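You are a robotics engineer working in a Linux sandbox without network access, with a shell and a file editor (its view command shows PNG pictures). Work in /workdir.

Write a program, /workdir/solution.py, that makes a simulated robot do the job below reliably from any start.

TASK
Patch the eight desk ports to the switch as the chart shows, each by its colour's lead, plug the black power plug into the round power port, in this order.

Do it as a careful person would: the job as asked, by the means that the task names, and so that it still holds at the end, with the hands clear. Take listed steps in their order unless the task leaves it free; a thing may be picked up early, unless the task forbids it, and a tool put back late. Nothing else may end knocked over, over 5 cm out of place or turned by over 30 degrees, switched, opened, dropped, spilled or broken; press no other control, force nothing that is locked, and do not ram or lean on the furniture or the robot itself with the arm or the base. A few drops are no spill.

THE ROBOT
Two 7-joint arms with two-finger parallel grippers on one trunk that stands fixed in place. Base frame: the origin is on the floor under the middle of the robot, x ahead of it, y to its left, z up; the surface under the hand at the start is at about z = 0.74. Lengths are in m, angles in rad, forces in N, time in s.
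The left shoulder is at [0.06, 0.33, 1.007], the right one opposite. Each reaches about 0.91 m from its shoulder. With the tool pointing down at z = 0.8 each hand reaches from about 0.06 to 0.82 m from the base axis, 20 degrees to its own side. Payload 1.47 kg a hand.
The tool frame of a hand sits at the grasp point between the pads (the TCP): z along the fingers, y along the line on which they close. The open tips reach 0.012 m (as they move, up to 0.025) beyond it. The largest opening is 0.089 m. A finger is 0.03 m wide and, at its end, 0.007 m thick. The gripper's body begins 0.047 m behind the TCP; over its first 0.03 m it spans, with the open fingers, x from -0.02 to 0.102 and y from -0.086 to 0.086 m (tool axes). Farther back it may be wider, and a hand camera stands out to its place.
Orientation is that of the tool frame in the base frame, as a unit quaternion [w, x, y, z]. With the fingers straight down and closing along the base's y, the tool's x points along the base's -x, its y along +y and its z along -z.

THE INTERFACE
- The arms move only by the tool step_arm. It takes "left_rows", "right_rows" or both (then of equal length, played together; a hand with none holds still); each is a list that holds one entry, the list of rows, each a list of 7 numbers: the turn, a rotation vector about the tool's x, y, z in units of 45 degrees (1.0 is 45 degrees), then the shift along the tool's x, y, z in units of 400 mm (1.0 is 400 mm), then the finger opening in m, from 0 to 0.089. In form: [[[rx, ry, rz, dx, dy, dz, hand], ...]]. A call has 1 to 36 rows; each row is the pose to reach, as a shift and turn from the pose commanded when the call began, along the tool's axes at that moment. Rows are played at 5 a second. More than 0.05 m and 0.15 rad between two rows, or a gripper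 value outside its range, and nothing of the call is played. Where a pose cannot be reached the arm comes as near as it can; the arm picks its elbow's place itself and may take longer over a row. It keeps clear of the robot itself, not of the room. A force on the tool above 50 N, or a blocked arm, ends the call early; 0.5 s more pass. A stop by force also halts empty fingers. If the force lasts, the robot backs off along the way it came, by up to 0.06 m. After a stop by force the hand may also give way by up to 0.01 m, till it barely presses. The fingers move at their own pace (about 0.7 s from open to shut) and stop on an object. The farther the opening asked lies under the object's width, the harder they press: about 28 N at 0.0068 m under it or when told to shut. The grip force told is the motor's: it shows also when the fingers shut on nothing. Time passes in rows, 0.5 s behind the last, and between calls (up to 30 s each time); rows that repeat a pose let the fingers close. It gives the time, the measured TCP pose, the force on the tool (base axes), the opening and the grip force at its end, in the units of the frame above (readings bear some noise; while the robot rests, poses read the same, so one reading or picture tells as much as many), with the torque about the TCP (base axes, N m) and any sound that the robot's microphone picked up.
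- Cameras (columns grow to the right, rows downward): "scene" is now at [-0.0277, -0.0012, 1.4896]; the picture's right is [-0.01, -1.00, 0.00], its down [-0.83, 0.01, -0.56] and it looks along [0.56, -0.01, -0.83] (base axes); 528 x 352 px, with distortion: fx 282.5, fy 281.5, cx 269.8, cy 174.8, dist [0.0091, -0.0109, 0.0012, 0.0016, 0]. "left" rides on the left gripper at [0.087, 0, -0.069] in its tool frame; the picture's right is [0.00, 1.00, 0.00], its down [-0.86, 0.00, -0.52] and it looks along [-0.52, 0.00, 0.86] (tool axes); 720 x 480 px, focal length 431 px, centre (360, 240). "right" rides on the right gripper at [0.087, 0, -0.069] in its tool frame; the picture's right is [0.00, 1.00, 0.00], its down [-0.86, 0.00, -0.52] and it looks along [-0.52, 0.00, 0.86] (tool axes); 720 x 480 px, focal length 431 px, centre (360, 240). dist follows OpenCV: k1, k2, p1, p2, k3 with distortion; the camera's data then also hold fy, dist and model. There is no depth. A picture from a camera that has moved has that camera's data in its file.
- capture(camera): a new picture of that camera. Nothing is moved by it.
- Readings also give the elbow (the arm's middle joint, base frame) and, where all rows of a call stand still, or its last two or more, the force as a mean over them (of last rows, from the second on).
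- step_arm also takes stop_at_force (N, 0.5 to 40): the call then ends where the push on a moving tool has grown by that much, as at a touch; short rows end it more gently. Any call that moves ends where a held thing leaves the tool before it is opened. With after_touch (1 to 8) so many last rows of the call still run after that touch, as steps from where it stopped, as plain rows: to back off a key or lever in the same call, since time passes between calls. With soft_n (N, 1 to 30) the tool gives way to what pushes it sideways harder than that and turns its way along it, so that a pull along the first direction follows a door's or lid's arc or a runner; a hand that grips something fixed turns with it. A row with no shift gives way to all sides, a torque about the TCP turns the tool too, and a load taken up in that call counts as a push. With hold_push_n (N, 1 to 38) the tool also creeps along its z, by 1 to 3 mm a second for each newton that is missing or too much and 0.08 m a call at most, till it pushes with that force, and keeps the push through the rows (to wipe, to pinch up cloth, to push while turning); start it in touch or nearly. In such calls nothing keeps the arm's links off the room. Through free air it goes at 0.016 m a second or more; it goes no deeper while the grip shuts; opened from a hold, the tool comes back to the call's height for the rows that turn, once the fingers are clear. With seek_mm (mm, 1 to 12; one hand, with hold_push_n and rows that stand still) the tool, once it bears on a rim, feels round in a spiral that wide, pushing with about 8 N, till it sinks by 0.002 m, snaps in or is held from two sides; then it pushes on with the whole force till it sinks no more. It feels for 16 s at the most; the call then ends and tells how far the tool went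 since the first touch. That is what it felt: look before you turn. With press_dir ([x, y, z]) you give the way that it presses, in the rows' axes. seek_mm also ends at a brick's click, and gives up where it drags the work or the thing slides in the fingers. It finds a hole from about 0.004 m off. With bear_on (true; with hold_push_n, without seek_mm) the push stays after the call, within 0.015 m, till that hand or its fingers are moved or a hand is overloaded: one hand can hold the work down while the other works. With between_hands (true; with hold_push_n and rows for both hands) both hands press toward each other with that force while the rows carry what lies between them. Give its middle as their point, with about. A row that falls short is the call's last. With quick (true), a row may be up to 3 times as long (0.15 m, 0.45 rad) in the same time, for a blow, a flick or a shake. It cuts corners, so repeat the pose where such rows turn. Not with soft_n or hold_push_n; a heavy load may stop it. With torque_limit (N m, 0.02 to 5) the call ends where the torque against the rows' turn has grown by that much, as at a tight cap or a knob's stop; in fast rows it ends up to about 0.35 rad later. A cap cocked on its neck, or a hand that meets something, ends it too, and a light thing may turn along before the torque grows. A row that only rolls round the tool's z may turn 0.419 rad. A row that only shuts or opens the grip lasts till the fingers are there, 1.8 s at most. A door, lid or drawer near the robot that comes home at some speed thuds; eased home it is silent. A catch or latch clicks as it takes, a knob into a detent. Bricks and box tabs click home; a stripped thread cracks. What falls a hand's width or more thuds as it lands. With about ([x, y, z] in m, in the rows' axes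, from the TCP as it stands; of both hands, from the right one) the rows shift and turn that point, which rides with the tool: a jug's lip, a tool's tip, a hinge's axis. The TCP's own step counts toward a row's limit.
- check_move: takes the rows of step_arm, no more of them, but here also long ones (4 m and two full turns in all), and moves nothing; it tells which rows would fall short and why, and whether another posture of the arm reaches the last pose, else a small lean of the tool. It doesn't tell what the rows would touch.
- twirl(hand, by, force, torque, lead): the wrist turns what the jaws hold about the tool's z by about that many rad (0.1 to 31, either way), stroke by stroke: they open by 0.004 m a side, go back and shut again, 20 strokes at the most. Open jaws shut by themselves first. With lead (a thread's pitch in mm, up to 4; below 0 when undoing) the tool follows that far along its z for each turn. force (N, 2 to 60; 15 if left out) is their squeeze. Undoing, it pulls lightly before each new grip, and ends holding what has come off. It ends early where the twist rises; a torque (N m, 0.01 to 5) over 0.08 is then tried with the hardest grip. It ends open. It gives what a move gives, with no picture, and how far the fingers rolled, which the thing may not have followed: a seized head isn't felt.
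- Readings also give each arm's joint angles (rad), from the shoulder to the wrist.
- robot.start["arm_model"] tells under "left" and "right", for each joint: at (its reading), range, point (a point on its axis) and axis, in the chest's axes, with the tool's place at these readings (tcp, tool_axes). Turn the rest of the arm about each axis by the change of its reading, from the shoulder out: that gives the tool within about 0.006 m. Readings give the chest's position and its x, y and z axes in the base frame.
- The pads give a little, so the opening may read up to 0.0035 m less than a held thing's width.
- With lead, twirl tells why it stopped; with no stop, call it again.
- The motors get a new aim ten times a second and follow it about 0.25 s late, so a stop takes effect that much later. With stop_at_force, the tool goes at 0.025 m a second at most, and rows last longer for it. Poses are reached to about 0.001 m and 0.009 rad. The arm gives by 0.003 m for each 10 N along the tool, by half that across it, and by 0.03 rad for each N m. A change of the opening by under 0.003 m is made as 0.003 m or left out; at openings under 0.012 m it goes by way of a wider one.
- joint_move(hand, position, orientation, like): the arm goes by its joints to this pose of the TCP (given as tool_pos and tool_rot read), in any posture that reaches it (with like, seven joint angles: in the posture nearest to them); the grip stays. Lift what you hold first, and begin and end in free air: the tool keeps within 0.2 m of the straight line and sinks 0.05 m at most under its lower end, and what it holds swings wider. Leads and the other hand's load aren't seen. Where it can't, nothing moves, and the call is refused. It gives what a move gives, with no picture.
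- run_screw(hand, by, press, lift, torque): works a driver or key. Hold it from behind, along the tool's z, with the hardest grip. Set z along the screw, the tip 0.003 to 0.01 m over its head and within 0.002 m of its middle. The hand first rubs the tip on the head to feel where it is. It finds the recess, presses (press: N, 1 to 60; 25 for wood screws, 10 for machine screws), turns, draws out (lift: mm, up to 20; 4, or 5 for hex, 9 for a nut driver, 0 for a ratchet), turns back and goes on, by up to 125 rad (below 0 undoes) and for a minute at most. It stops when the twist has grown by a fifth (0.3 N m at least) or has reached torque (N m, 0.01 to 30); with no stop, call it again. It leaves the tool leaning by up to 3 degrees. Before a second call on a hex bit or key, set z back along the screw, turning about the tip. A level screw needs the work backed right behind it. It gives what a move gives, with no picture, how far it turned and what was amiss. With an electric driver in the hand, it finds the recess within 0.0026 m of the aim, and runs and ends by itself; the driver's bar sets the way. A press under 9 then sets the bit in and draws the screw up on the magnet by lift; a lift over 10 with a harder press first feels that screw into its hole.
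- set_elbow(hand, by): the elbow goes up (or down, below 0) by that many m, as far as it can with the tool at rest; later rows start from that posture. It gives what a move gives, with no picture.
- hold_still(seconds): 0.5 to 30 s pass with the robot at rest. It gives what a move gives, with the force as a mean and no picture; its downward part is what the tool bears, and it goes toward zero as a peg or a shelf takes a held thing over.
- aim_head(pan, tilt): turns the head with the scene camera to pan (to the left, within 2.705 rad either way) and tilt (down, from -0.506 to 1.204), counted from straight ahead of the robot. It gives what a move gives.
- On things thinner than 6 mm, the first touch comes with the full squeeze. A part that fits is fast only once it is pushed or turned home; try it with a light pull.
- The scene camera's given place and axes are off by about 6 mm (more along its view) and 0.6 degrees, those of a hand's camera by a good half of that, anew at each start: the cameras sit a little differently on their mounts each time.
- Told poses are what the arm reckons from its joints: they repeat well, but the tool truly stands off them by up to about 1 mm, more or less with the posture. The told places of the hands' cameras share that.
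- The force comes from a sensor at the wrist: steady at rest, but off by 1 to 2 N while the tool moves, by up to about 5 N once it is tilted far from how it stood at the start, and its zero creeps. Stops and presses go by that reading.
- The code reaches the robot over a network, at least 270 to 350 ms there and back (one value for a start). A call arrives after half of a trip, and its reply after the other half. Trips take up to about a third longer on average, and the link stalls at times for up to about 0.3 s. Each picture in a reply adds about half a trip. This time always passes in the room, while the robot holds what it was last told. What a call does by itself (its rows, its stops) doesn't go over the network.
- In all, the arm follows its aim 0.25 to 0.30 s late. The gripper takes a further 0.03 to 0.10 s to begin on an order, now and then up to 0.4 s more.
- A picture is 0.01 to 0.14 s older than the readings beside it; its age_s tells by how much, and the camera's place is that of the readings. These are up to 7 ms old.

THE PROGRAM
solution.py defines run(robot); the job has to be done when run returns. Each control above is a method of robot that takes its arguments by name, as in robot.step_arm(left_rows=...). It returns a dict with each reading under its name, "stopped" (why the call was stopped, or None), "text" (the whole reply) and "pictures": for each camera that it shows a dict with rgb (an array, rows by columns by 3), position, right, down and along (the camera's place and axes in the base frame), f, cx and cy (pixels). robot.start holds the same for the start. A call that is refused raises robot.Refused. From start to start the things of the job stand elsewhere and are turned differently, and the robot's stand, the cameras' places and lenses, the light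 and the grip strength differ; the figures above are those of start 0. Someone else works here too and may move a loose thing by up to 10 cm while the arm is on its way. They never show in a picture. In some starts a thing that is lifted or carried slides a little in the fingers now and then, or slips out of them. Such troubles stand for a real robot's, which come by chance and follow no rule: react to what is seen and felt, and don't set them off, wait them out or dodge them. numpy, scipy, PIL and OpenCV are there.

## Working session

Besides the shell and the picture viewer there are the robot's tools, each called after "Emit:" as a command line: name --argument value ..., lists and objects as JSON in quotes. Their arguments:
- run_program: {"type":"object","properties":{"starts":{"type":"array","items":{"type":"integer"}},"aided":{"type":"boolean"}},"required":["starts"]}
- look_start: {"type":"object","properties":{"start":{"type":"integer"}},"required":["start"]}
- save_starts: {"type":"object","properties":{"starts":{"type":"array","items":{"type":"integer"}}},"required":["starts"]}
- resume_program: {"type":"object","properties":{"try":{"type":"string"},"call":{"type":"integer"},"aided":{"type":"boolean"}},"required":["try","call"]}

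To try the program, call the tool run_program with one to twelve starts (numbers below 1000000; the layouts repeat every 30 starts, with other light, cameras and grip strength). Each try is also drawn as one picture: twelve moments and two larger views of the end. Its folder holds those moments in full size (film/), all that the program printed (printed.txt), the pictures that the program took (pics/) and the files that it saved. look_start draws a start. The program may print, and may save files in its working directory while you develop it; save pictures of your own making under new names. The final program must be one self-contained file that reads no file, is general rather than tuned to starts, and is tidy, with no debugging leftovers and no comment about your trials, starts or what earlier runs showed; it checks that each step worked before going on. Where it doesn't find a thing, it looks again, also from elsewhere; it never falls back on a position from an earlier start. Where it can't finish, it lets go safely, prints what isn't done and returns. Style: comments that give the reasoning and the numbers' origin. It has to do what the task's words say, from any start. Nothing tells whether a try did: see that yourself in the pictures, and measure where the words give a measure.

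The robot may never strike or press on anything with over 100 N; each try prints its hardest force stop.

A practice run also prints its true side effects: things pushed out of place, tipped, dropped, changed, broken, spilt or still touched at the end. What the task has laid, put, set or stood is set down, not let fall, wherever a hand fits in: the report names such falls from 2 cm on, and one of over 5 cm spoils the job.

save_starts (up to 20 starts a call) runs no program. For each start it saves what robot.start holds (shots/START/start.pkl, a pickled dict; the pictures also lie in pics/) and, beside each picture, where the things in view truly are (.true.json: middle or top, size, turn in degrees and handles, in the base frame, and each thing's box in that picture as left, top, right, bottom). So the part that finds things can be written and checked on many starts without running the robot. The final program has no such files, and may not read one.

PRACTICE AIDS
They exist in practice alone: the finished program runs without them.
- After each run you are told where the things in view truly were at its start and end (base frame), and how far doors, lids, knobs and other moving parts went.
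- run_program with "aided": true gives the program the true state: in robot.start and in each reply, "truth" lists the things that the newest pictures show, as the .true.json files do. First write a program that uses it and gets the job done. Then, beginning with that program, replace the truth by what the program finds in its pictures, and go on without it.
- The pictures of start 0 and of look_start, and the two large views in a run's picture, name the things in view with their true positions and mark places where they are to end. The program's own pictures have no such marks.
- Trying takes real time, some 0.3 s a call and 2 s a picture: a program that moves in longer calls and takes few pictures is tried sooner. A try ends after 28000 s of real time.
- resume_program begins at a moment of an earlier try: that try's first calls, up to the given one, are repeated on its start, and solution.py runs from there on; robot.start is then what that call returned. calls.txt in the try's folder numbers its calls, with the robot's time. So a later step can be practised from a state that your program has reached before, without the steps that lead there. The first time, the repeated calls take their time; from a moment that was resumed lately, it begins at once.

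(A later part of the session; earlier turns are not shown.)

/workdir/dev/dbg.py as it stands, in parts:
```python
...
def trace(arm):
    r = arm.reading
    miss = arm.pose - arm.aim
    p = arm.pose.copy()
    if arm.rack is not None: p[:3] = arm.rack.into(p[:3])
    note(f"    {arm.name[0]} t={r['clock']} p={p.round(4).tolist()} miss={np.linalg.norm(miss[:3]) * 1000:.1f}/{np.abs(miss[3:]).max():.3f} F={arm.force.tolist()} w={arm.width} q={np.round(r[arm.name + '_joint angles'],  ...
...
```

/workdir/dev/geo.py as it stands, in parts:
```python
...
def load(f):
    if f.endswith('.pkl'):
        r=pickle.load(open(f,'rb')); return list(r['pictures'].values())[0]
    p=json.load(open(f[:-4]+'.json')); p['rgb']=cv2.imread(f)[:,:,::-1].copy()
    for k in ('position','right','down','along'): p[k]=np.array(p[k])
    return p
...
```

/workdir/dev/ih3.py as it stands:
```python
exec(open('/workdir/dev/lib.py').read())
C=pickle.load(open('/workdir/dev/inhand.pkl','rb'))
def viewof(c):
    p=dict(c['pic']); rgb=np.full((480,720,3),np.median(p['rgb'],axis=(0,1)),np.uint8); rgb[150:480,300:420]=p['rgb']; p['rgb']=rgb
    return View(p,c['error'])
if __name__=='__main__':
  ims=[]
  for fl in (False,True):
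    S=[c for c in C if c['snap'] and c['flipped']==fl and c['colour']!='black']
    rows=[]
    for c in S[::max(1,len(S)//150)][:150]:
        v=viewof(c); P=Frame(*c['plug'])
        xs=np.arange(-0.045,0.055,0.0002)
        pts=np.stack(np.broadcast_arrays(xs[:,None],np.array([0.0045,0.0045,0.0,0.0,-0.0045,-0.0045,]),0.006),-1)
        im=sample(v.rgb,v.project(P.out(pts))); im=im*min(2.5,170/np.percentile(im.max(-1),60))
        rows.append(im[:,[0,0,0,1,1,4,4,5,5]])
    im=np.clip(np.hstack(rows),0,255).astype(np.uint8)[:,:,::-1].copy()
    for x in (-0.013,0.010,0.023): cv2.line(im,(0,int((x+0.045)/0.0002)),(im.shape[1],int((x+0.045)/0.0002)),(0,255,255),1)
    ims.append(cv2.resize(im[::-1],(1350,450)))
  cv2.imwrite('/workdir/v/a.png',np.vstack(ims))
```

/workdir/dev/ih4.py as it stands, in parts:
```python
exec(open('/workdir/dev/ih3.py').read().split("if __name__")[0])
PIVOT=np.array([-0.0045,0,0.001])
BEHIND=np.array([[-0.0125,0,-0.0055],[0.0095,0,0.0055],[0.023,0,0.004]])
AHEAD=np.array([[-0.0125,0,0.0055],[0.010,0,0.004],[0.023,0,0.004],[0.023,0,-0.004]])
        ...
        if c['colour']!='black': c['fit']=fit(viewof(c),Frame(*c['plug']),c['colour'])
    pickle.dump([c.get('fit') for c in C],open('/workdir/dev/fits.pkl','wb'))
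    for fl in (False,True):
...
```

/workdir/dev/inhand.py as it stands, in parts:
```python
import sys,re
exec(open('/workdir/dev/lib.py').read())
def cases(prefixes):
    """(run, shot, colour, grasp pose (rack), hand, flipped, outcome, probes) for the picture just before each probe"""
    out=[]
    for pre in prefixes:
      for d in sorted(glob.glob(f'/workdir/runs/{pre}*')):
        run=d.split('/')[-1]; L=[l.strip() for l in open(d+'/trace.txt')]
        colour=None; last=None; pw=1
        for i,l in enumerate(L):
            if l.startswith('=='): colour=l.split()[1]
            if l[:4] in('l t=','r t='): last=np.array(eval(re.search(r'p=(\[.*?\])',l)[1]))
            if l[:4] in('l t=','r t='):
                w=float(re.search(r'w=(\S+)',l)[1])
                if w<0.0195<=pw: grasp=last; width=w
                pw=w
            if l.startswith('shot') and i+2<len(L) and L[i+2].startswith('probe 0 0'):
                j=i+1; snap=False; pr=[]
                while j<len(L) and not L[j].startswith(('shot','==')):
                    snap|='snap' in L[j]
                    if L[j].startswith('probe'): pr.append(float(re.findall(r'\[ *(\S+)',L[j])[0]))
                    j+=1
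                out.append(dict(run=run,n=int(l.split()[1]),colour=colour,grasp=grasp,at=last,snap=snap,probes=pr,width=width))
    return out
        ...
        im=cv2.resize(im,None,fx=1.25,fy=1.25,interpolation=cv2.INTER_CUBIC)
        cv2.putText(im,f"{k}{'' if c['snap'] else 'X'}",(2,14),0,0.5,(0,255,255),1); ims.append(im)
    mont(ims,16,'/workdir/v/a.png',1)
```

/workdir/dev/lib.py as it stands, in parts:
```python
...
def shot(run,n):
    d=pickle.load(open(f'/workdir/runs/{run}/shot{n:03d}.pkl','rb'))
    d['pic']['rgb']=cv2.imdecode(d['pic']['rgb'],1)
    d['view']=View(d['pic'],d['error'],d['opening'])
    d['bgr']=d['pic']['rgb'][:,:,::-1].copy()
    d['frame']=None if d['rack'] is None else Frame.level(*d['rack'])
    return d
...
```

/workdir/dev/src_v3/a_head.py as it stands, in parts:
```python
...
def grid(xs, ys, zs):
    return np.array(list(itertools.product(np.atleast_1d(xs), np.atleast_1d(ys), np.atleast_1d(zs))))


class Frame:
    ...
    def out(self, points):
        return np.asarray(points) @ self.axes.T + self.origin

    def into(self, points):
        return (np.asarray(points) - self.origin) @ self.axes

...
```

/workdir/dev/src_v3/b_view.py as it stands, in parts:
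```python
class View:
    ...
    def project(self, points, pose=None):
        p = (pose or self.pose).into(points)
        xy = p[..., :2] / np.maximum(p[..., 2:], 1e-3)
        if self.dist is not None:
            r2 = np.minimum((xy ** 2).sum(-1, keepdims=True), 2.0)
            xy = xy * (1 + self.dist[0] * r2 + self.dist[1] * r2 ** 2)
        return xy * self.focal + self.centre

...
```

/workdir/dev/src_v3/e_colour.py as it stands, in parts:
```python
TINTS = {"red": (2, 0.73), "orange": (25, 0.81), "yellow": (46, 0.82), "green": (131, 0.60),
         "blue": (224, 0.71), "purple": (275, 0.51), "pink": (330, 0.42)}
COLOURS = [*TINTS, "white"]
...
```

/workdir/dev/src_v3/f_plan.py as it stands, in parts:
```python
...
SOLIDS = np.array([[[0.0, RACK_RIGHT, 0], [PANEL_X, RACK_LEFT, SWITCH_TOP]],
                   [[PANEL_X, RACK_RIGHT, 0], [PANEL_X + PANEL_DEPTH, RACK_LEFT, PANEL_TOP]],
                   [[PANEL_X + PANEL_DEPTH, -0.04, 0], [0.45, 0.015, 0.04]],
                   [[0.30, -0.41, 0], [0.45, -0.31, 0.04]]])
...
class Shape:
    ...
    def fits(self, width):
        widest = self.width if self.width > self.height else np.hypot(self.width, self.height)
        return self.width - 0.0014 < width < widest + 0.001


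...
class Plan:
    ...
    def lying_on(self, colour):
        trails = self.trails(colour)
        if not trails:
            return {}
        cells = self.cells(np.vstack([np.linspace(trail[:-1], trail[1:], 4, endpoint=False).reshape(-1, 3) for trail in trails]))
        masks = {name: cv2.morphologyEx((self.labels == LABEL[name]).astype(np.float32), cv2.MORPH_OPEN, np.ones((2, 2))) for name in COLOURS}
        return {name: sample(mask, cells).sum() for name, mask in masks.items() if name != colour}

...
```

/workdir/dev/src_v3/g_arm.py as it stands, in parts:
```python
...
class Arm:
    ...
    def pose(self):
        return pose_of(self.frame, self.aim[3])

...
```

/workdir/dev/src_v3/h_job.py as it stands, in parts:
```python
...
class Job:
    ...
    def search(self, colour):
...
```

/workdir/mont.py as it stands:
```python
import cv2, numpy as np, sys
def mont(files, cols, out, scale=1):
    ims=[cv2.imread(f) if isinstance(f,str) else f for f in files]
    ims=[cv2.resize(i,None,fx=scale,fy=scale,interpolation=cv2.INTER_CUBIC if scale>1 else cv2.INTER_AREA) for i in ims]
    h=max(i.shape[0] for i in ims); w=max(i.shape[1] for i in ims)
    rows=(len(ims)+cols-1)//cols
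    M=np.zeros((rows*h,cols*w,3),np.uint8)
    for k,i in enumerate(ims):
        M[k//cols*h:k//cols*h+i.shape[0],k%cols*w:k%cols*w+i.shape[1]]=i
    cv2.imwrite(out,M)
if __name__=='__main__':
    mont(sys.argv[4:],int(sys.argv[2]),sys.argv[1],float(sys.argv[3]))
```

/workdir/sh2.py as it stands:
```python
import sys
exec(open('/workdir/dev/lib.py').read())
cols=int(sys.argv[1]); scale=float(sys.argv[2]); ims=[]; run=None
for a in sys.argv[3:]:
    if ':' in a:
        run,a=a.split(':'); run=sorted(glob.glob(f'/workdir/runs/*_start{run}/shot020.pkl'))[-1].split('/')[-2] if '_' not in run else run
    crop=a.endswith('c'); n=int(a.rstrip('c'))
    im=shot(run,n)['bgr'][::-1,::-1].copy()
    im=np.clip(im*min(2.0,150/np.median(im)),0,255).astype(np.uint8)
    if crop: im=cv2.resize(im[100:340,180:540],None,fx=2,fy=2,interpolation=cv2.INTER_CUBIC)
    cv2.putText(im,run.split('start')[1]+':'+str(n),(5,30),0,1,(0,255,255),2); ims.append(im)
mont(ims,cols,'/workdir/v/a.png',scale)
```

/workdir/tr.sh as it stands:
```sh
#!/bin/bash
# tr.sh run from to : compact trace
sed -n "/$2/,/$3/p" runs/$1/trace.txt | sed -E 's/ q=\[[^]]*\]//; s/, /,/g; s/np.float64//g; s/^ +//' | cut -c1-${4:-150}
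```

View /workdir/v/a.png

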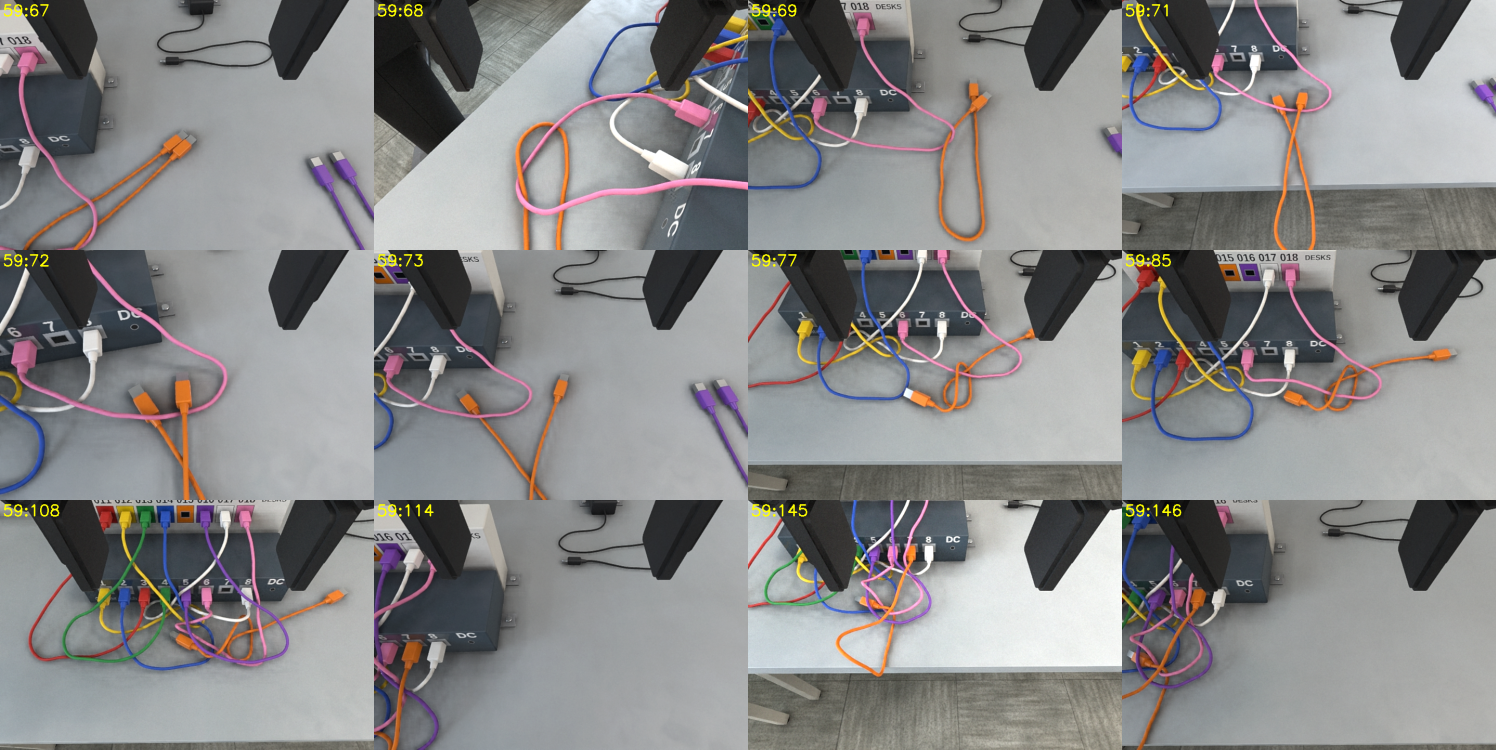

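```bash
cd /workdir && ./tr.sh 021_start59 "shot 74" "shot 77" 130 | grep -v "^plug" | tail -30; ./tr.sh 021_start59 "shot 149" "shot 150" 120 | grep -v "^plug" | sed -E 's/stopped in row ([0-9]+).*/STOP \1/'
```

```text
l t=930.7 p=[-0.0646,-0.1548,0.0302,0.7321,0.0007,0.0019] miss=0.8/0.004 F=[0.8,-0.6,0.7] w=0.0136  

width 0.0136 
check every row is in reach
l t=944.1 p=[0.0592,-0.0152,0.1446,-0.006,-0.002,-0.0] miss=1.0/0.003 F=[0.8,-1.2,0.6] w=0.0136  
shot 75
l t=947.2 p=[0.067,-0.0148,0.1092,-0.006,-0.002,-0.0] miss=0.8/0.003 F=[0.4,-1.1,0.3] w=0.0136  
shot 76
l t=949.2 p=[0.0731,-0.0159,0.1087,-0.006,-0.008,0.002] miss=3.3/0.009 F=[-6.9,0.6,1.7] w=0.0136  
probe 0 0 [-7.3  1.7  1.4]
l t=950.9 p=[0.0769,-0.0165,0.1043,-0.0079,-0.036,0.0079] miss=13.2/0.037 F=[-26.3,4.9,1.2] w=0.0136  
l t=952.1 p=[0.0808,-0.0163,0.1012,-0.0058,-0.04,0.0079] miss=16.5/0.041 F=[-27.7,3.4,-3.2] w=0.0136  
l t=953.5 p=[0.0849,-0.0166,0.0996,-0.0119,-0.042,0.0058] miss=18.4/0.043 F=[-27.0,1.8,-5.9] w=0.0136  
l t=954.8 p=[0.0887,-0.0164,0.0978,-0.0158,-0.0461,0.0076] miss=20.2/0.047 F=[-28.5,2.1,-6.5] w=0.0136  
l t=956.0 p=[0.0897,-0.0164,0.0974,-0.0138,-0.046,0.0077] miss=23.3/0.047 F=[-42.9,5.5,-3.4] w=0.0136  
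l t=957.1 p=[0.0892,-0.0171,0.0979,-0.006,-0.002,-0.0] miss=2.3/0.003 F=[0.9,-0.4,2.9] w=0.0136  
l t=958.2 p=[0.0889,-0.0152,0.0979,-0.006,-0.002,-0.002] miss=2.2/0.003 F=[-0.1,-1.4,2.7] w=0.0136  
l t=959.2 p=[0.0894,-0.0193,0.0977,-0.006,-0.004,0.002] miss=2.3/0.005 F=[0.4,0.0,3.4] w=0.0136  
l t=960.3 p=[0.0887,-0.0175,0.0977,-0.006,-0.002,-0.002] miss=1.9/0.003 F=[0.3,-1.3,3.4] w=0.0136  
caught [(-1.4004235379886278),(0.0017475989991456197),(-1.2986768934009936)]
l t=962.4 p=[0.0675,-0.0169,0.0973,-0.006,-0.002,-0.002] miss=1.6/0.003 F=[1.8,-0.9,3.1] w=0.0136  
l t=965.5 p=[0.059,-0.0173,0.1449,-0.006,-0.002,-0.0] miss=0.7/0.003 F=[0.2,-0.9,0.2] w=0.0136  
l t=979.0 p=[-0.1184,-0.0976,0.0456,0.7384,-0.0011,0.0026] miss=0.5/0.004 F=[0.5,-0.4,0.6] w=0.0136  
l t=980.6 p=[-0.1176,-0.0976,0.0413,0.7384,-0.0019,0.0007] miss=11.1/0.004 F=[0.4,-0.1,3.4] w=0.0136  stopped in row 4 (left hand)

l t=981.9 p=[-0.1185,-0.0979,0.0401,0.7384,-0.0011,0.0026] miss=1.5/0.002 F=[0.7,-0.6,0.6] w=0.0224  
l t=987.7 p=[-0.1183,-0.0979,0.1594,0.7384,-0.0019,0.0007] miss=1.0/0.000 F=[1.2,-0.8,0.2] w=0.0224  
== orange 0 987.7
l t=990.1 p=[-0.1675,-0.0979,0.2192,0.002,0.004,-0.002] miss=0.8/0.004 F=[0.7,-0.9,0.5] w=0.0889  
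shot 77
shot 149
l t=1905.2 p=[-0.1698,-0.0156,0.125,2.3512,0.0011,0.0026] miss=0.9/0.006 F=[1.1,-0.9,0.4] w=0.0157  
l t=1910.2 p=[-0.1697,-0.016,0.042,2.3512,0.0037,0.0015] miss=1.3/0.006 F=[1.0,-1.3,0.3] w=0.0157  
l t=1911.3 p=[-0.17,-0.017,0.0407,2.3405,-0.0031,0.0074] miss=0.7/0.007 F=[1.0,-1.2,0.4] w=0.0157  
l t=1913.2 p=[-0.1699,-0.0168,0.0255,2.3423,-0.0042,0.0048] miss=0.8/0.005 F=[-0.5,-0.8,5.0] w=0.0157  
l t=1914.5 p=[-0.17,-0.0169,0.0245,2.3423,-0.0023,0.0055] miss=0.7/0.006 F=[0.7,-1.6,1.1] w=0.0024  

l t=1923.5 p=[-0.1027,-0.1879,0.0284,2.3576,-0.0023,0.0055] miss=58.3/0.015 F=[2.0,2.8,0.7] w=0.0024  STOP 22
l t=1926.2 p=[-0.1011,-0.1862,0.062,2.3665,0.0014,0.0071] miss=59.6/0.024 F=[1.6,1.4,-0.8] w=0.0  STOP 5
l t=1927.7 p=[-0.102,-0.1863,0.0622,2.3665,0.0022,0.0052] miss=0.9/0.002 F=[1.2,-0.6,-0.1] w=0.0161  
l t=1930.7 p=[-0.0992,-0.1768,0.1013,2.3835,0.0115,0.0089] miss=59.5/0.017 F=[2.1,1.7,-2.1] w=0.0164  STOP 3
l t=1932.1 p=[-0.0948,-0.1657,0.103,2.379,0.0115,0.0089] miss=3.5/0.004 F=[0.5,-0.6,0.0] w=0.0161  
l t=1934.4 p=[-0.0939,-0.1582,0.1236,2.3923,0.0227,0.0132] miss=36.7/0.011 F=[2.4,2.0,-2.7] w=0.0164  STOP 2
l t=1936.0 p=[-0.0856,-0.1473,0.1248,2.3898,0.0179,0.0092] miss=1.8/0.005 F=[0.8,-0.8,-0.3] w=0.0161  
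l t=1938.1 p=[-0.0858,-0.142,0.1384,2.4004,0.0328,0.0149] miss=22.0/0.010 F=[1.9,1.0,-3.6] w=0.0164  STOP 2
l t=1939.6 p=[-0.0783,-0.1301,0.1402,2.396,0.0298,0.0117] miss=2.0/0.004 F=[1.3,-1.2,-0.2] w=0.0161  
l t=1941.4 p=[-0.0787,-0.1258,0.1483,2.402,0.0459,0.0199] miss=20.4/0.013 F=[1.7,0.6,-4.0] w=0.0164  STOP 2
l t=1942.9 p=[-0.076,-0.112,0.1505,2.4021,0.0429,0.0166] miss=2.4/0.003 F=[1.0,-0.6,-1.2] w=0.0161  
l t=1945.5 p=[-0.0922,-0.0885,0.1655,2.4281,0.1246,0.0443] miss=95.6/0.082 F=[4.5,0.2,-11.7] w=0.0164  STOP 4
l t=1947.2 p=[-0.0866,-0.0312,0.1748,2.2624,0.1769,0.0856] miss=550.7/1.062 F=[8.8,-10.0,-35.4] w=0.0164  stopped (left 
== orange 1 1947.2
l t=1950.8 p=[-0.132,-0.0691,0.1528,1.0657,0.1351,0.1932] miss=136.5/1.066 F=[9.9,3.8,-9.1] w=0.0875  STOP 14
l t=1953.2 p=[-0.1323,-0.0537,0.1606,1.0843,0.1603,0.2536] miss=100.6/0.060 F=[8.2,1.0,-9.3] w=0.0886  STOP 4
l t=1954.8 p=[-0.1275,-0.0101,0.1718,1.0271,0.1438,0.2865] miss=515.9/0.287 F=[-6.0,-10.8,-3.3] w=0.0851  stopped (left 
l t=1957.7 p=[-0.0837,-0.2455,0.0657,0.5767,-0.0025,0.3022] miss=178.5/0.577 F=[1.0,-0.3,0.6] w=0.0889  
shot 150
```

```bash
cd /workdir && cat > dev/under.py <<'E'
import re,collections
exec(open('/workdir/dev/lib.py').read())
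res=collections.defaultdict(list)
for d in sorted(glob.glob('/workdir/runs/017*')+glob.glob('/workdir/runs/021*')):
    run=d.split('/')[-1]; blocks=open(d+'/trace.txt').read().split('\n==')[1:]
    done=collections.Counter(); tried=set()
    for b in blocks:
        colour=b.split()[0]
        if colour not in COLOURS: continue
        end=int(b.split()[1]); snap='snap' in b
        L=[l.strip() for l in b.split('\n')]
        if any(l.startswith('probe') for l in L) and (colour,end) not in tried:
            tried.add((colour,end))
            g=[l for l in L if l.startswith('grip')][0]; i=L.index(g)
            n=[int(l.split()[1]) for l in L[:i] if l.startswith('shot')]
            best=set()
            for k in n[-2:]:
                s=shot(run,k); plan=Plan(s['view'],s['frame'],SOLIDS)
                best|={c for c,v in plan.lying_on(colour).items() if v>2.5}
            seated=[c for c in best if done[c]==2]; loose=[c for c in best if done[c]<2]
            key=(end,'seated' if seated else 'loose' if loose else 'free')
            res[key].append(snap)
            if not snap: print(run,colour,end,n,seated,loose)
        done[colour]+=snap
for k,v in sorted(res.items()): print(k,len(v),len(v)-sum(v))
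E
python3 dev/under.py
```

```text
017_start71 blue 1 [82] ['red'] []
017_start74 yellow 0 [19] [] []
021_start103 orange 1 [53] ['white'] []
021_start109 yellow 0 [55] ['blue'] []
021_start58 blue 0 [63] ['green'] []
021_start59 yellow 0 [25] [] []
021_start59 orange 0 [73] ['pink'] []
(0, 'free') 177 2
(0, 'loose') 8 0
(0, 'seated') 7 3
(1, 'free') 172 0
(1, 'loose') 7 0
(1, 'seated') 10 2
```

```bash
cd /workdir && sed -i "s/            if not snap: print(run,colour,end,n,seated,loose)/            if seated: print(run[9:]+':'+str(n[-1]),colour,end,seated,snap)/" dev/under.py && python3 dev/under.py | head -17 > /tmp/u.txt; cat /tmp/u.txt | tr '\n' ';'; python3 sh2.py 5 0.42 $(cut -d' ' -f1 /tmp/u.txt)
```

```text
57:94 yellow 0 ['green', 'red'] True;71:37 orange 1 ['white'] True;71:82 blue 1 ['red'] False;73:65 orange 0 ['white'] True;73:139 orange 1 ['pink'] True;78:49 blue 0 ['red'] True;78:53 blue 1 ['red'] True;101:37 orange 1 ['white'] True;101:79 blue 1 ['red'] True;103:49 orange 0 ['white'] True;103:53 orange 1 ['white'] False;104:59 orange 1 ['white'] True;104:97 purple 1 ['white'] True;108:61 blue 1 ['red'] True;109:55 yellow 0 ['blue'] False;58:63 blue 0 ['green'] False;59:73 orange 0 ['pink'] False;
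```

View /workdir/v/a.png

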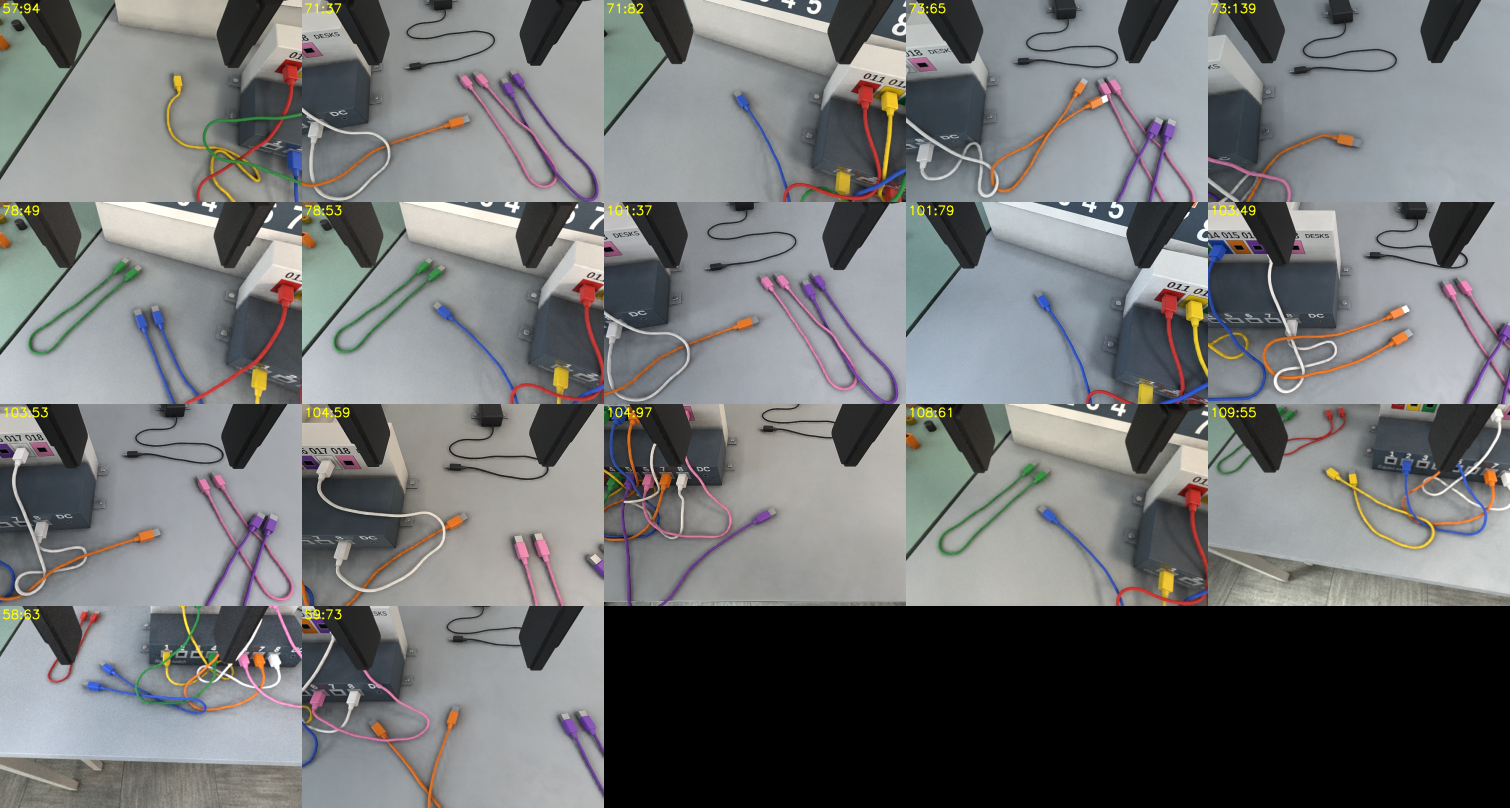

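```bash
cd /workdir && cat > dev/press2.py <<'E'
import re,glob,numpy as np,sys
np.set_printoptions(precision=1,suppress=True,linewidth=170)
good=[];bad=[]
for d in sorted(glob.glob('/workdir/runs/021*')+glob.glob('/workdir/runs/017*')):
    L=[l.strip() for l in open(d+'/trace.txt')]
    P=lambda l:np.array(eval(re.search(r'p=(\[.*?\])',l)[1])); F=lambda l:np.array(eval(re.search(r'F=(\[.*?\])',l)[1]))
    for i,l in enumerate(L):
        if l.startswith('=='): colour=l.split()[1]
        if l.startswith('shot'): n=l.split()[1]
        if l.startswith('probe') and colour!='black' and float(re.findall(r'\[ *(\S+)',l)[0])>-7.5:
            j=i-2
            while L[j][:4] not in('l t=','r t='): j-=1
            p0,f0=P(L[j]),F(L[j]); seq=[]; snap='snap' in L[i-1]
            for m in L[i-1:i+9]:
                if m.startswith('probe'): continue
                if m[:4] not in('l t=','r t='): break
                f=F(m)-f0; p=(P(m)-p0)
                if seq and seq[-1][0]>12 and -f[0]<8 and 'snap' not in m: break
                seq.append((-f[0],p[0]*1000-4,p[1]*1000,p[2]*1000,f[2]))
                if 'snap' in m: snap=True; break
            (good if snap else bad).append((d[-8:],n,colour,np.array(seq)))
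print(len(good),len(bad))
for k in range(4):
    A=np.array([s[k] for *_,s in good if len(s)>k+1])
    if len(A): print('step',k,len(A),'(before snap) push,depth,dy,dz,Fz'); print(np.percentile(A,[0,2,10,50,90,98,100],axis=0).T)
for r,n,c,s in bad: print(r,n,c,' | '.join('%.0f d%.1f y%.1f z%.1f'%tuple(x[:4]) for x in s[:4]))
E
python3 dev/press2.py
```

```text
378 25
step 0 378 (before snap) push,depth,dy,dz,Fz
[[-0.2  1.5  2.5  4.   5.9  6.9  7.3]
 [ 0.8  1.9  2.7  3.8  4.6  5.   5.8]
 [-1.6 -1.1 -0.7 -0.1  0.7  1.1  1.7]
 [-3.1 -1.4 -1.  -0.4  0.2  0.5  1. ]
 [-2.9 -1.5 -0.7  1.   2.3  2.9  3.5]]
step 1 194 (before snap) push,depth,dy,dz,Fz
[[ 8.4 10.3 12.  15.9 18.9 25.3 30.3]
 [ 3.3  6.5  8.1 10.  11.9 12.8 15. ]
 [-2.1 -1.4 -0.9  0.   1.   1.5  2.2]
 [-3.  -1.8 -1.  -0.2  0.3  0.6  1.3]
 [-0.4  1.1  2.7  4.8  6.5  8.9 15.7]]
step 2 39 (before snap) push,depth,dy,dz,Fz
[[15.4 15.5 16.7 20.1 25.8 29.9 31.6]
 [ 4.2  7.2  9.  11.  12.9 15.1 16.1]
 [-1.5 -1.4 -0.7  0.2  1.   1.3  1.4]
 [-2.8 -2.6 -1.8 -0.1  0.5  0.9  1.4]
 [-0.8 -0.5  1.5  3.7  6.6  7.8  8.1]]
step 3 2 (before snap) push,depth,dy,dz,Fz
[[24.6 24.6 24.8 25.7 26.6 26.8 26.8]
 [11.4 11.4 11.4 11.5 11.5 11.5 11.5]
 [-0.4 -0.4 -0.4 -0.4 -0.3 -0.3 -0.3]
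 [-2.1 -2.1 -1.9 -1.2 -0.5 -0.3 -0.3]
 [-0.7 -0.6 -0.4  0.6  1.6  1.8  1.9]]
_start71 85 blue 6 d2.0 y-0.8 z-1.3 | 30 d3.4 y-1.0 z-2.6 | 17 d13.1 y-0.5 z-0.9 | 25 d14.1 y-0.8 z-1.1
_start71 87 blue 5 d2.6 y-2.2 z-1.7 | 14 d11.0 y-0.4 z-0.9 | 20 d12.2 y-0.6 z-0.9 | 29 d13.0 y-0.5 z-0.7
_start71 91 blue 6 d3.0 y-0.3 z-0.8 | 23 d6.5 y-2.4 z-1.7 | 30 d6.9 y-2.3 z-1.4 | 30 d11.7 y-2.3 z-1.5
_start71 93 blue 3 d3.3 y0.5 z-1.3 | 9 d12.9 y-0.4 z-1.1 | 19 d14.0 y-0.3 z-0.7 | 25 d14.5 y-0.3 z-0.1
_start71 101 blue 7 d3.1 y-1.0 z0.3 | 26 d7.1 y-1.0 z2.4 | 30 d9.3 y-0.9 z2.7 | 30 d12.1 y-0.9 z3.1
_start73 142 orange 2 d4.1 y0.1 z-1.5 | 13 d10.7 y0.2 z-1.2 | 19 d12.1 y0.4 z-1.0 | 25 d12.8 y0.1 z-0.7
_start74 23 yellow 6 d2.4 y-0.4 z-0.8 | 11 d11.0 y-0.2 z-2.9 | 14 d14.1 y-0.4 z-3.9 | 14 d17.9 y-0.1 z-4.3
start103 71 orange 6 d1.2 y1.0 z-0.4 | 23 d3.2 y2.7 z0.5 | 29 d4.0 y2.7 z0.8 | 33 d5.7 y3.3 z2.3
start103 73 orange 0 d5.9 y-0.4 z-0.3 | 9 d13.9 y0.4 z0.8 | 14 d14.2 y0.4 z1.0 | 22 d14.6 y0.4 z1.3
start103 79 orange 4 d3.9 y-1.8 z0.4 | 23 d6.5 y-1.7 z-0.1 | 29 d6.9 y-1.9 z-0.1 | 33 d7.7 y-2.3 z-0.3
start109 58 yellow 6 d2.4 y-0.1 z-0.4 | 23 d5.0 y-0.4 z-4.4 | 24 d7.4 y-0.3 z-6.8 | 25 d10.4 y-0.3 z-9.2
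start109 60 yellow 0 d6.2 y-0.1 z0.4 | 0 d19.1 y0.5 z0.7 | 7 d19.7 y0.3 z0.8 | 18 d20.0 y0.2 z0.6
start109 64 yellow -0 d5.6 y0.2 z-0.2 | 18 d8.3 y-0.7 z-3.6 | 20 d10.9 y-0.5 z-5.5 | 22 d13.1 y-0.8 z-7.1
start109 66 yellow -0 d5.4 y0.5 z0.0 | 0 d18.0 y0.1 z0.8 | 6 d19.8 y0.5 z1.0 | 16 d19.9 y0.5 z1.1
start109 70 yellow 2 d4.6 y0.4 z-0.4 | 16 d8.6 y0.2 z-5.0 | 18 d11.3 y0.4 z-7.0 | 20 d14.9 y0.0 z-8.3
start109 72 yellow -0 d6.3 y0.1 z0.1 | 0 d18.4 y-0.3 z0.9 | 8 d19.6 y-0.2 z1.1 | 18 d19.7 y-0.2 z1.2
start109 113 yellow 7 d2.9 y0.4 z0.2 | 12 d12.1 y0.2 z-2.0 | 15 d14.5 y-0.1 z-2.4 | 20 d16.4 y-0.3 z-3.5
start109 128 yellow 1 d5.2 y-0.4 z0.3 | 18 d8.9 y-0.9 z-2.7 | 20 d10.9 y-1.0 z-4.6 | 24 d13.3 y-1.1 z-6.4
start109 130 yellow 0 d5.5 y0.0 z-0.3 | 0 d17.9 y-0.3 z0.3 | 7 d20.0 y-0.1 z0.5 | 19 d20.0 y-0.1 z0.6
start109 147 yellow 7 d2.6 y0.0 z-0.1 | 13 d11.4 y0.0 z-2.1 | 16 d13.4 y-0.3 z-3.4 | 19 d16.7 y-0.1 z-4.6
start109 151 yellow 0 d5.6 y0.5 z0.1 | 12 d12.3 y-0.4 z-0.6 | 16 d14.9 y-0.3 z-1.0 | 23 d15.7 y-0.4 z-1.3
start109 153 yellow 1 d5.2 y-0.1 z0.1 | 7 d15.0 y-0.2 z0.0 | 16 d15.5 y0.0 z0.1 | 23 d15.9 y0.0 z0.3
_start59 28 yellow 0 d5.1 y0.3 z-0.1 | 20 d7.5 y0.6 z-2.0 | 26 d9.5 y0.6 z-2.6 | 28 d11.5 y0.5 z-3.0
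_start59 30 yellow 1 d5.6 y-1.2 z0.2 | 2 d17.6 y-0.4 z-0.3 | 9 d20.0 y-0.4 z-0.3 | 19 d20.1 y-0.5 z-0.3
_start59 76 orange 7 d2.1 y-1.1 z-0.5 | 27 d5.9 y-1.7 z-4.9 | 28 d9.8 y-1.5 z-8.0 | 27 d13.9 y-1.8 z-9.6
```

```bash
cd /workdir && cat > dev/ih5.py <<'E'
exec(open('/workdir/dev/ih4.py').read().split("if __name__")[0])
F=pickle.load(open('/workdir/dev/fits.pkl','rb'))
ks=[int(a) for a in sys.argv[1:]]
ext=[k for k,c in enumerate(C) if F[k] and c['snap'] and (abs(F[k][0][2])>0.19 or F[k][1]<0.42)]
ims=[]
for k in ks+ext:
    c=C[k]; v=viewof(c); P=Frame(*c['plug']); im=v.rgb[:,:,::-1]; im=np.clip(im*min(2.2,190/np.percentile(im[250:400,340:380].max(-1),80)),0,255).astype(np.uint8).copy()
    im=cv2.resize(im,None,fx=1.5,fy=1.5,interpolation=cv2.INTER_CUBIC)
    for r in F[k][2]: cv2.line(im,(478,int(r*1.5)),(505,int(r*1.5)),(0,255,255),1)
    for r in v.project(P.out(AHEAD if c['flipped'] else BEHIND))[:,1]: cv2.line(im,(575,int(r*1.5)),(600,int(r*1.5)),(0,255,0),1)
    im=im[270:660,478:600][::-1,::-1].copy(); f=F[k][0]
    for j,t in enumerate([f"{k}{'' if c['snap'] else 'X'}",'%.0f %.0f %.2f'%(f[0]*1000,f[1]*1000,f[2])]): cv2.putText(im,t,(2,360+j*20),0,0.5,(0,255,255),1)
    ims.append(im)
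mont(ims[:24],12,'/workdir/v/a.png',1)
E
python3 dev/ih5.py 68 69 84 86 221 246 403 404 476 591 601 7
```

```text
Traceback (most recent call last):
  File "/workdir/dev/ih5.py", line 1, in <module>
    exec(open('/workdir/dev/ih4.py').read().split("if __name__")[0])
    ~~~~^^^^^^^^^^^^^^^^^^^^^^^^^^^^^^^^^^^^^^^^^^^^^^^^^^^^^^^^^^^^
  File "<string>", line 1
    exec(open('/workdir/dev/ih3.py').read().split("
                                                  ^
SyntaxError: unterminated string literal (detected at line 1)
```

View /workdir/v/a.png

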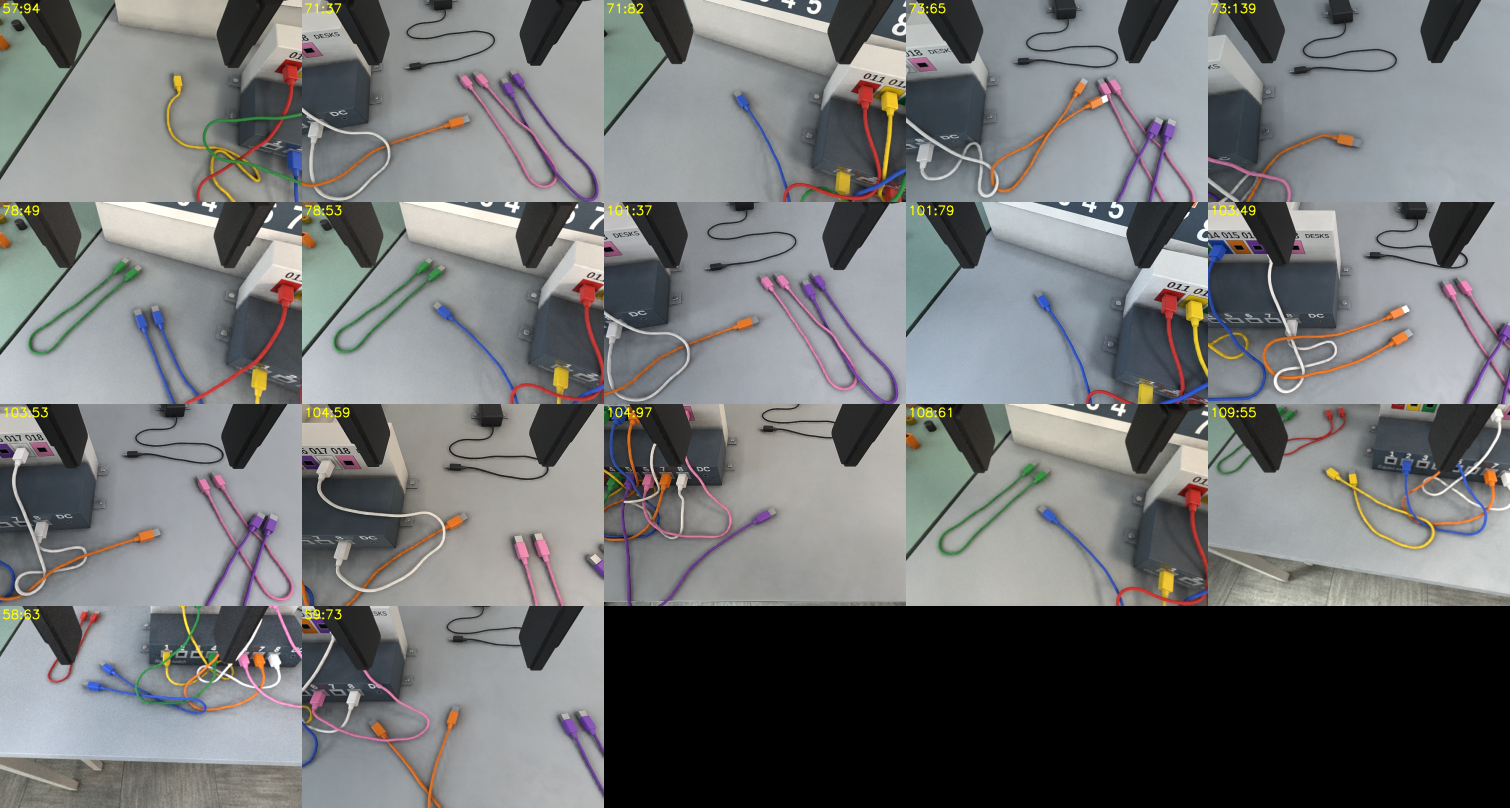

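```bash
cd /workdir && sed -i '1s/.*/exec(open("\/workdir\/dev\/ih4.py").read().rsplit("if __name__",1)[0])/' dev/ih5.py && python3 dev/ih5.py 68 69 84 86 221 246 403 404 476 591 601 7 && echo done
```

```text
done
```

View /workdir/v/a.png

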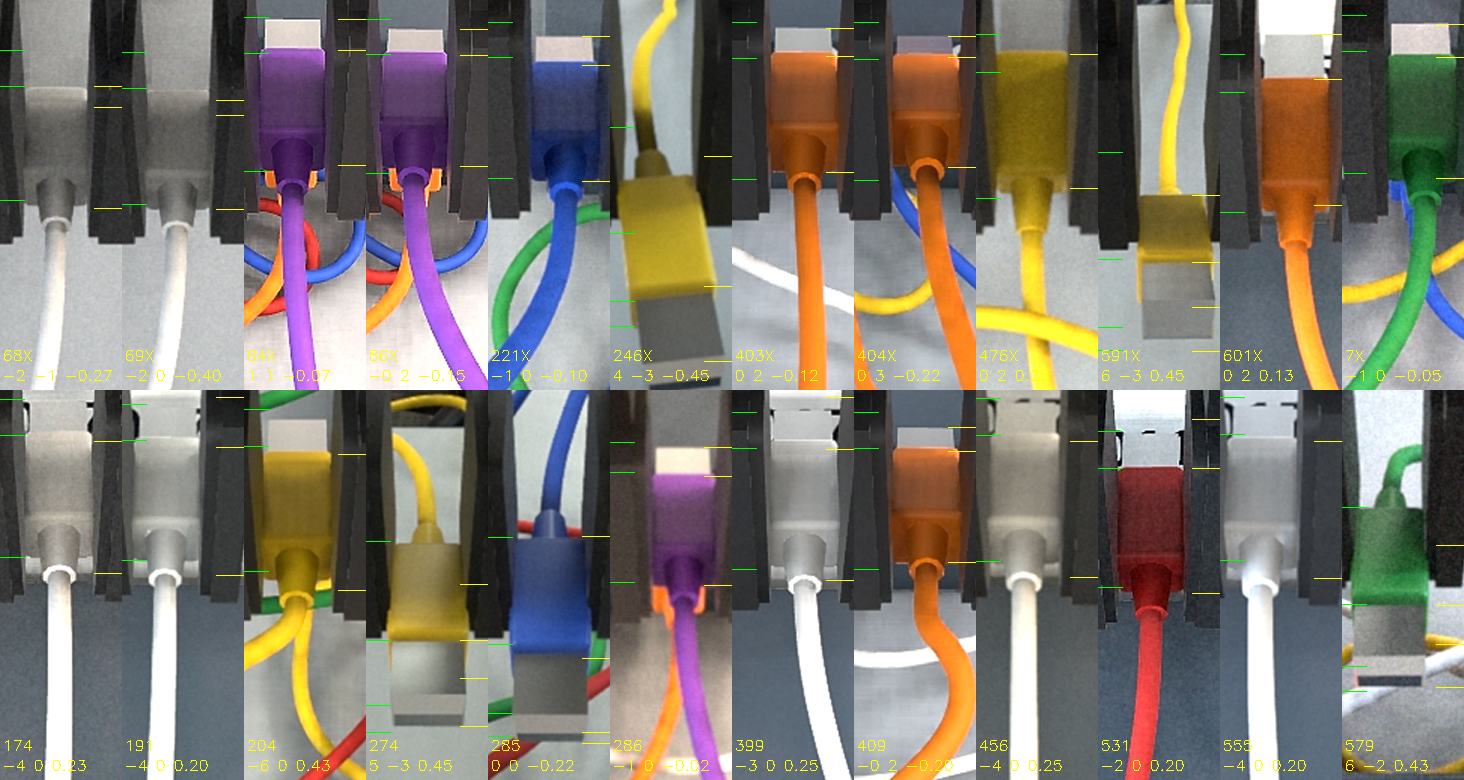

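```bash
cd /workdir && cat > dev/ih6.py <<'E'
exec(open('/workdir/dev/ih3.py').read().split("if __"+"name__")[0])
PIVOT=np.array([-0.0045,0,0.001])
BEHIND=np.array([[-0.0125,0,-0.0055],[0.0095,0,0.0055],[0.023,0,0.004]])
AHEAD=np.array([[-0.0125,0,0.0055],[0.0105,0,0.004],[0.0235,0,0.0035],[0.0235,0,-0.004]])
SLIPS=grid(np.arange(-0.012,0.00801,0.00025),np.arange(-0.003,0.00301,0.001),np.arange(-0.7,0.701,0.025))
turns=Rotation.from_euler('y',-SLIPS[:,2:]).as_matrix()
def fit(view,plug,colour):
    col=view.project(plug.origin)[0]; scale=view.focal[0]/view.pose.into(plug.origin)[2]
    strip=cv2.GaussianBlur(view.rgb,(0,0),0.9)[:,np.round(col+scale*np.linspace(-0.0055,0.0055,23)).astype(int)]
    edge=np.percentile(np.linalg.norm(np.gradient(np.log(strip+8),axis=0),axis=2),40,axis=1)
    edge=edge/(edge+0.03)
    marks=AHEAD if plug.into(view.pose.origin)[0]>0 else BEHIND
    pts=np.einsum('cij,mj->cmi',turns,marks-PIVOT)+PIVOT+(SLIPS[:,:2]@[[1,0,0],[0,0,1]])[:,None]
    rows=view.project(plug.out(pts))[...,1]
    score=np.interp(rows,np.arange(480),edge).mean(1)
    if colour in TINTS:
        hue,sat,val=cv2.split(cv2.cvtColor(strip/255,cv2.COLOR_RGB2HSV))
        own=(np.abs((hue-TINTS[colour][0]+180)%360-180)<25)&(sat>SAT*TINTS[colour][1])
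        own=np.clip((own.mean(1)-0.7)/0.2,0,1)
        tot=np.r_[0,np.cumsum(own)]; I=lambda r:np.interp(r+0.5,np.arange(481),tot)
        lo,hi=rows[:,:2].min(1),rows[:,:2].max(1)
        near=(I(hi+25)-I(lo-25))
        score+=W*((I(hi)-I(lo))/(near+(hi-lo)-(I(hi)-I(lo)))-1)
    score-=np.abs(SLIPS)@[15,25,0.1]
    k=score.argmax(); sq=(np.abs(SLIPS)<[0.0031,0.0011,0.11]).all(1)
    return SLIPS[k],score[k],score[k]-score[sq].max()
for SAT,W in [(0.55,1.0),(0.4,1.0),(0.4,0.5),(0.55,0.5)][:int(sys.argv[1])]:
    R=[(k,c,fit(viewof(c),Frame(*c['plug']),c['colour'])) for k,c in enumerate(C) if c['colour']!='black']
    print('##',SAT,W)
    for white in (0,1):
        g=np.array([f[2] for k,c,f in R if c['snap'] and (c['colour']=='white')==white]); print('white'*white,len(g),np.sort(g)[::-1][:10].round(2))
    print('low scores',np.sort([f[1] for k,c,f in R if c['snap']])[:8].round(2))
    print(' '.join('%d:%.2f(%.2f,%.2f)'%(k,f[2],f[0][2],f[1]) for k,c,f in R if not c['snap'] and k in (68,69,70,71,84,86,221,223,224,225,226,246,403,404,408,476,477,478,479,480,481,490,491,492,496,497,498,499,591,592,601)))
E
python3 dev/ih6.py 4
```

```text
## 0.55 1.0
 439 [0.17 0.17 0.11 0.09 0.08 0.07 0.07 0.07 0.06 0.05]
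white 62 [0.07 0.06 0.06 0.06 0.05 0.05 0.05 0.04 0.03 0.03]
low scores [0.33 0.36 0.4  0.45 0.49 0.53 0.53 0.53]
68:0.15(-0.27,0.60) 69:0.06(-0.40,0.55) 70:0.13(-0.30,0.60) 71:0.08(-0.67,0.55) 84:0.00(-0.07,0.64) 86:0.08(-0.12,0.74) 221:0.00(-0.10,0.74) 223:0.51(-0.60,0.63) 224:0.37(-0.60,0.60) 225:0.16(-0.57,0.46) 226:0.07(-0.57,0.48) 246:0.63(0.00,0.36) 403:0.00(-0.10,0.77) 404:0.17(-0.22,0.73) 408:0.37(-0.37,0.51) 476:0.14(0.28,0.53) 477:0.27(0.53,0.56) 478:0.23(0.35,0.66) 479:0.11(0.55,0.44) 480:0.30(0.38,0.64) 481:0.03(0.25,0.38) 490:0.43(0.45,0.55) 491:0.39(0.70,0.17) 492:0.23(0.40,0.68) 496:0.34(0.45,0.58) 497:0.43(0.70,0.41) 498:0.31(0.70,0.12) 499:0.17(0.43,0.42) 591:0.29(0.48,0.33) 592:0.68(0.23,0.40) 601:0.05(0.15,0.64)
## 0.4 1.0
 439 [0.16 0.09 0.09 0.09 0.07 0.07 0.06 0.06 0.05 0.05]
white 62 [0.07 0.06 0.06 0.06 0.05 0.05 0.05 0.04 0.03 0.03]
low scores [0.33 0.53 0.53 0.54 0.54 0.55 0.55 0.56]
68:0.15(-0.27,0.60) 69:0.06(-0.40,0.55) 70:0.13(-0.30,0.60) 71:0.08(-0.67,0.55) 84:0.00(-0.07,0.63) 86:0.08(-0.12,0.73) 221:0.00(-0.10,0.76) 223:0.42(-0.57,0.54) 224:0.22(-0.35,0.62) 225:0.15(-0.57,0.45) 226:0.07(-0.57,0.48) 246:0.62(0.00,0.36) 403:0.00(-0.10,0.76) 404:0.15(-0.22,0.71) 408:0.36(-0.37,0.50) 476:0.14(0.28,0.51) 477:0.25(0.50,0.54) 478:0.23(0.35,0.65) 479:0.11(0.55,0.43) 480:0.28(0.38,0.62) 481:0.01(0.30,0.37) 490:0.41(0.45,0.53) 491:0.38(0.70,0.19) 492:0.22(0.40,0.66) 496:0.30(0.43,0.58) 497:0.53(0.70,0.55) 498:0.38(0.70,0.22) 499:0.13(0.43,0.40) 591:0.28(0.48,0.34) 592:0.67(0.23,0.40) 601:0.05(0.15,0.63)
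## 0.4 0.5
 439 [0.18 0.1  0.09 0.09 0.07 0.07 0.06 0.05 0.05 0.04]
white 62 [0.07 0.06 0.06 0.06 0.05 0.05 0.05 0.04 0.03 0.03]
low scores [0.53 0.53 0.54 0.54 0.55 0.56 0.57 0.57]
68:0.15(-0.27,0.60) 69:0.06(-0.40,0.55) 70:0.13(-0.30,0.60) 71:0.08(-0.67,0.55) 84:0.00(0.03,0.69) 86:0.08(-0.12,0.75) 221:0.00(-0.10,0.79) 223:0.29(-0.57,0.60) 224:0.16(-0.35,0.63) 225:0.11(-0.35,0.55) 226:0.03(-0.57,0.57) 246:0.37(0.00,0.42) 403:0.00(-0.10,0.78) 404:0.17(-0.20,0.74) 408:0.25(-0.37,0.57) 476:0.12(0.28,0.55) 477:0.20(0.50,0.56) 478:0.21(0.35,0.69) 479:0.08(-0.25,0.46) 480:0.21(0.38,0.68) 481:0.02(-0.20,0.44) 490:0.26(0.45,0.57) 491:0.21(0.70,0.43) 492:0.21(0.40,0.71) 496:0.14(0.43,0.59) 497:0.19(0.70,0.60) 498:0.16(0.63,0.41) 499:0.04(0.43,0.49) 591:0.13(0.58,0.40) 592:0.43(0.23,0.45) 601:0.04(0.15,0.67)
## 0.55 0.5
 439 [0.18 0.09 0.08 0.07 0.07 0.06 0.05 0.05 0.04 0.04]
white 62 [0.07 0.06 0.06 0.06 0.05 0.05 0.05 0.04 0.03 0.03]
low scores [0.48 0.53 0.53 0.54 0.54 0.55 0.56 0.56]
68:0.15(-0.27,0.60) 69:0.06(-0.40,0.55) 70:0.13(-0.30,0.60) 71:0.08(-0.67,0.55) 84:0.00(0.03,0.70) 86:0.08(-0.12,0.75) 221:0.00(-0.10,0.78) 223:0.33(-0.60,0.65) 224:0.26(-0.60,0.65) 225:0.12(-0.35,0.55) 226:0.03(-0.57,0.57) 246:0.38(0.00,0.42) 403:0.00(-0.10,0.79) 404:0.18(-0.20,0.75) 408:0.25(-0.37,0.58) 476:0.12(0.28,0.56) 477:0.20(0.50,0.57) 478:0.21(0.35,0.69) 479:0.07(-0.25,0.46) 480:0.22(0.38,0.68) 481:0.03(-0.20,0.44) 490:0.27(0.45,0.57) 491:0.22(0.70,0.42) 492:0.21(0.40,0.72) 496:0.16(0.45,0.60) 497:0.14(0.70,0.53) 498:0.15(0.63,0.39) 499:0.07(0.43,0.51) 591:0.15(0.58,0.40) 592:0.44(0.23,0.46) 601:0.04(0.15,0.67)
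```

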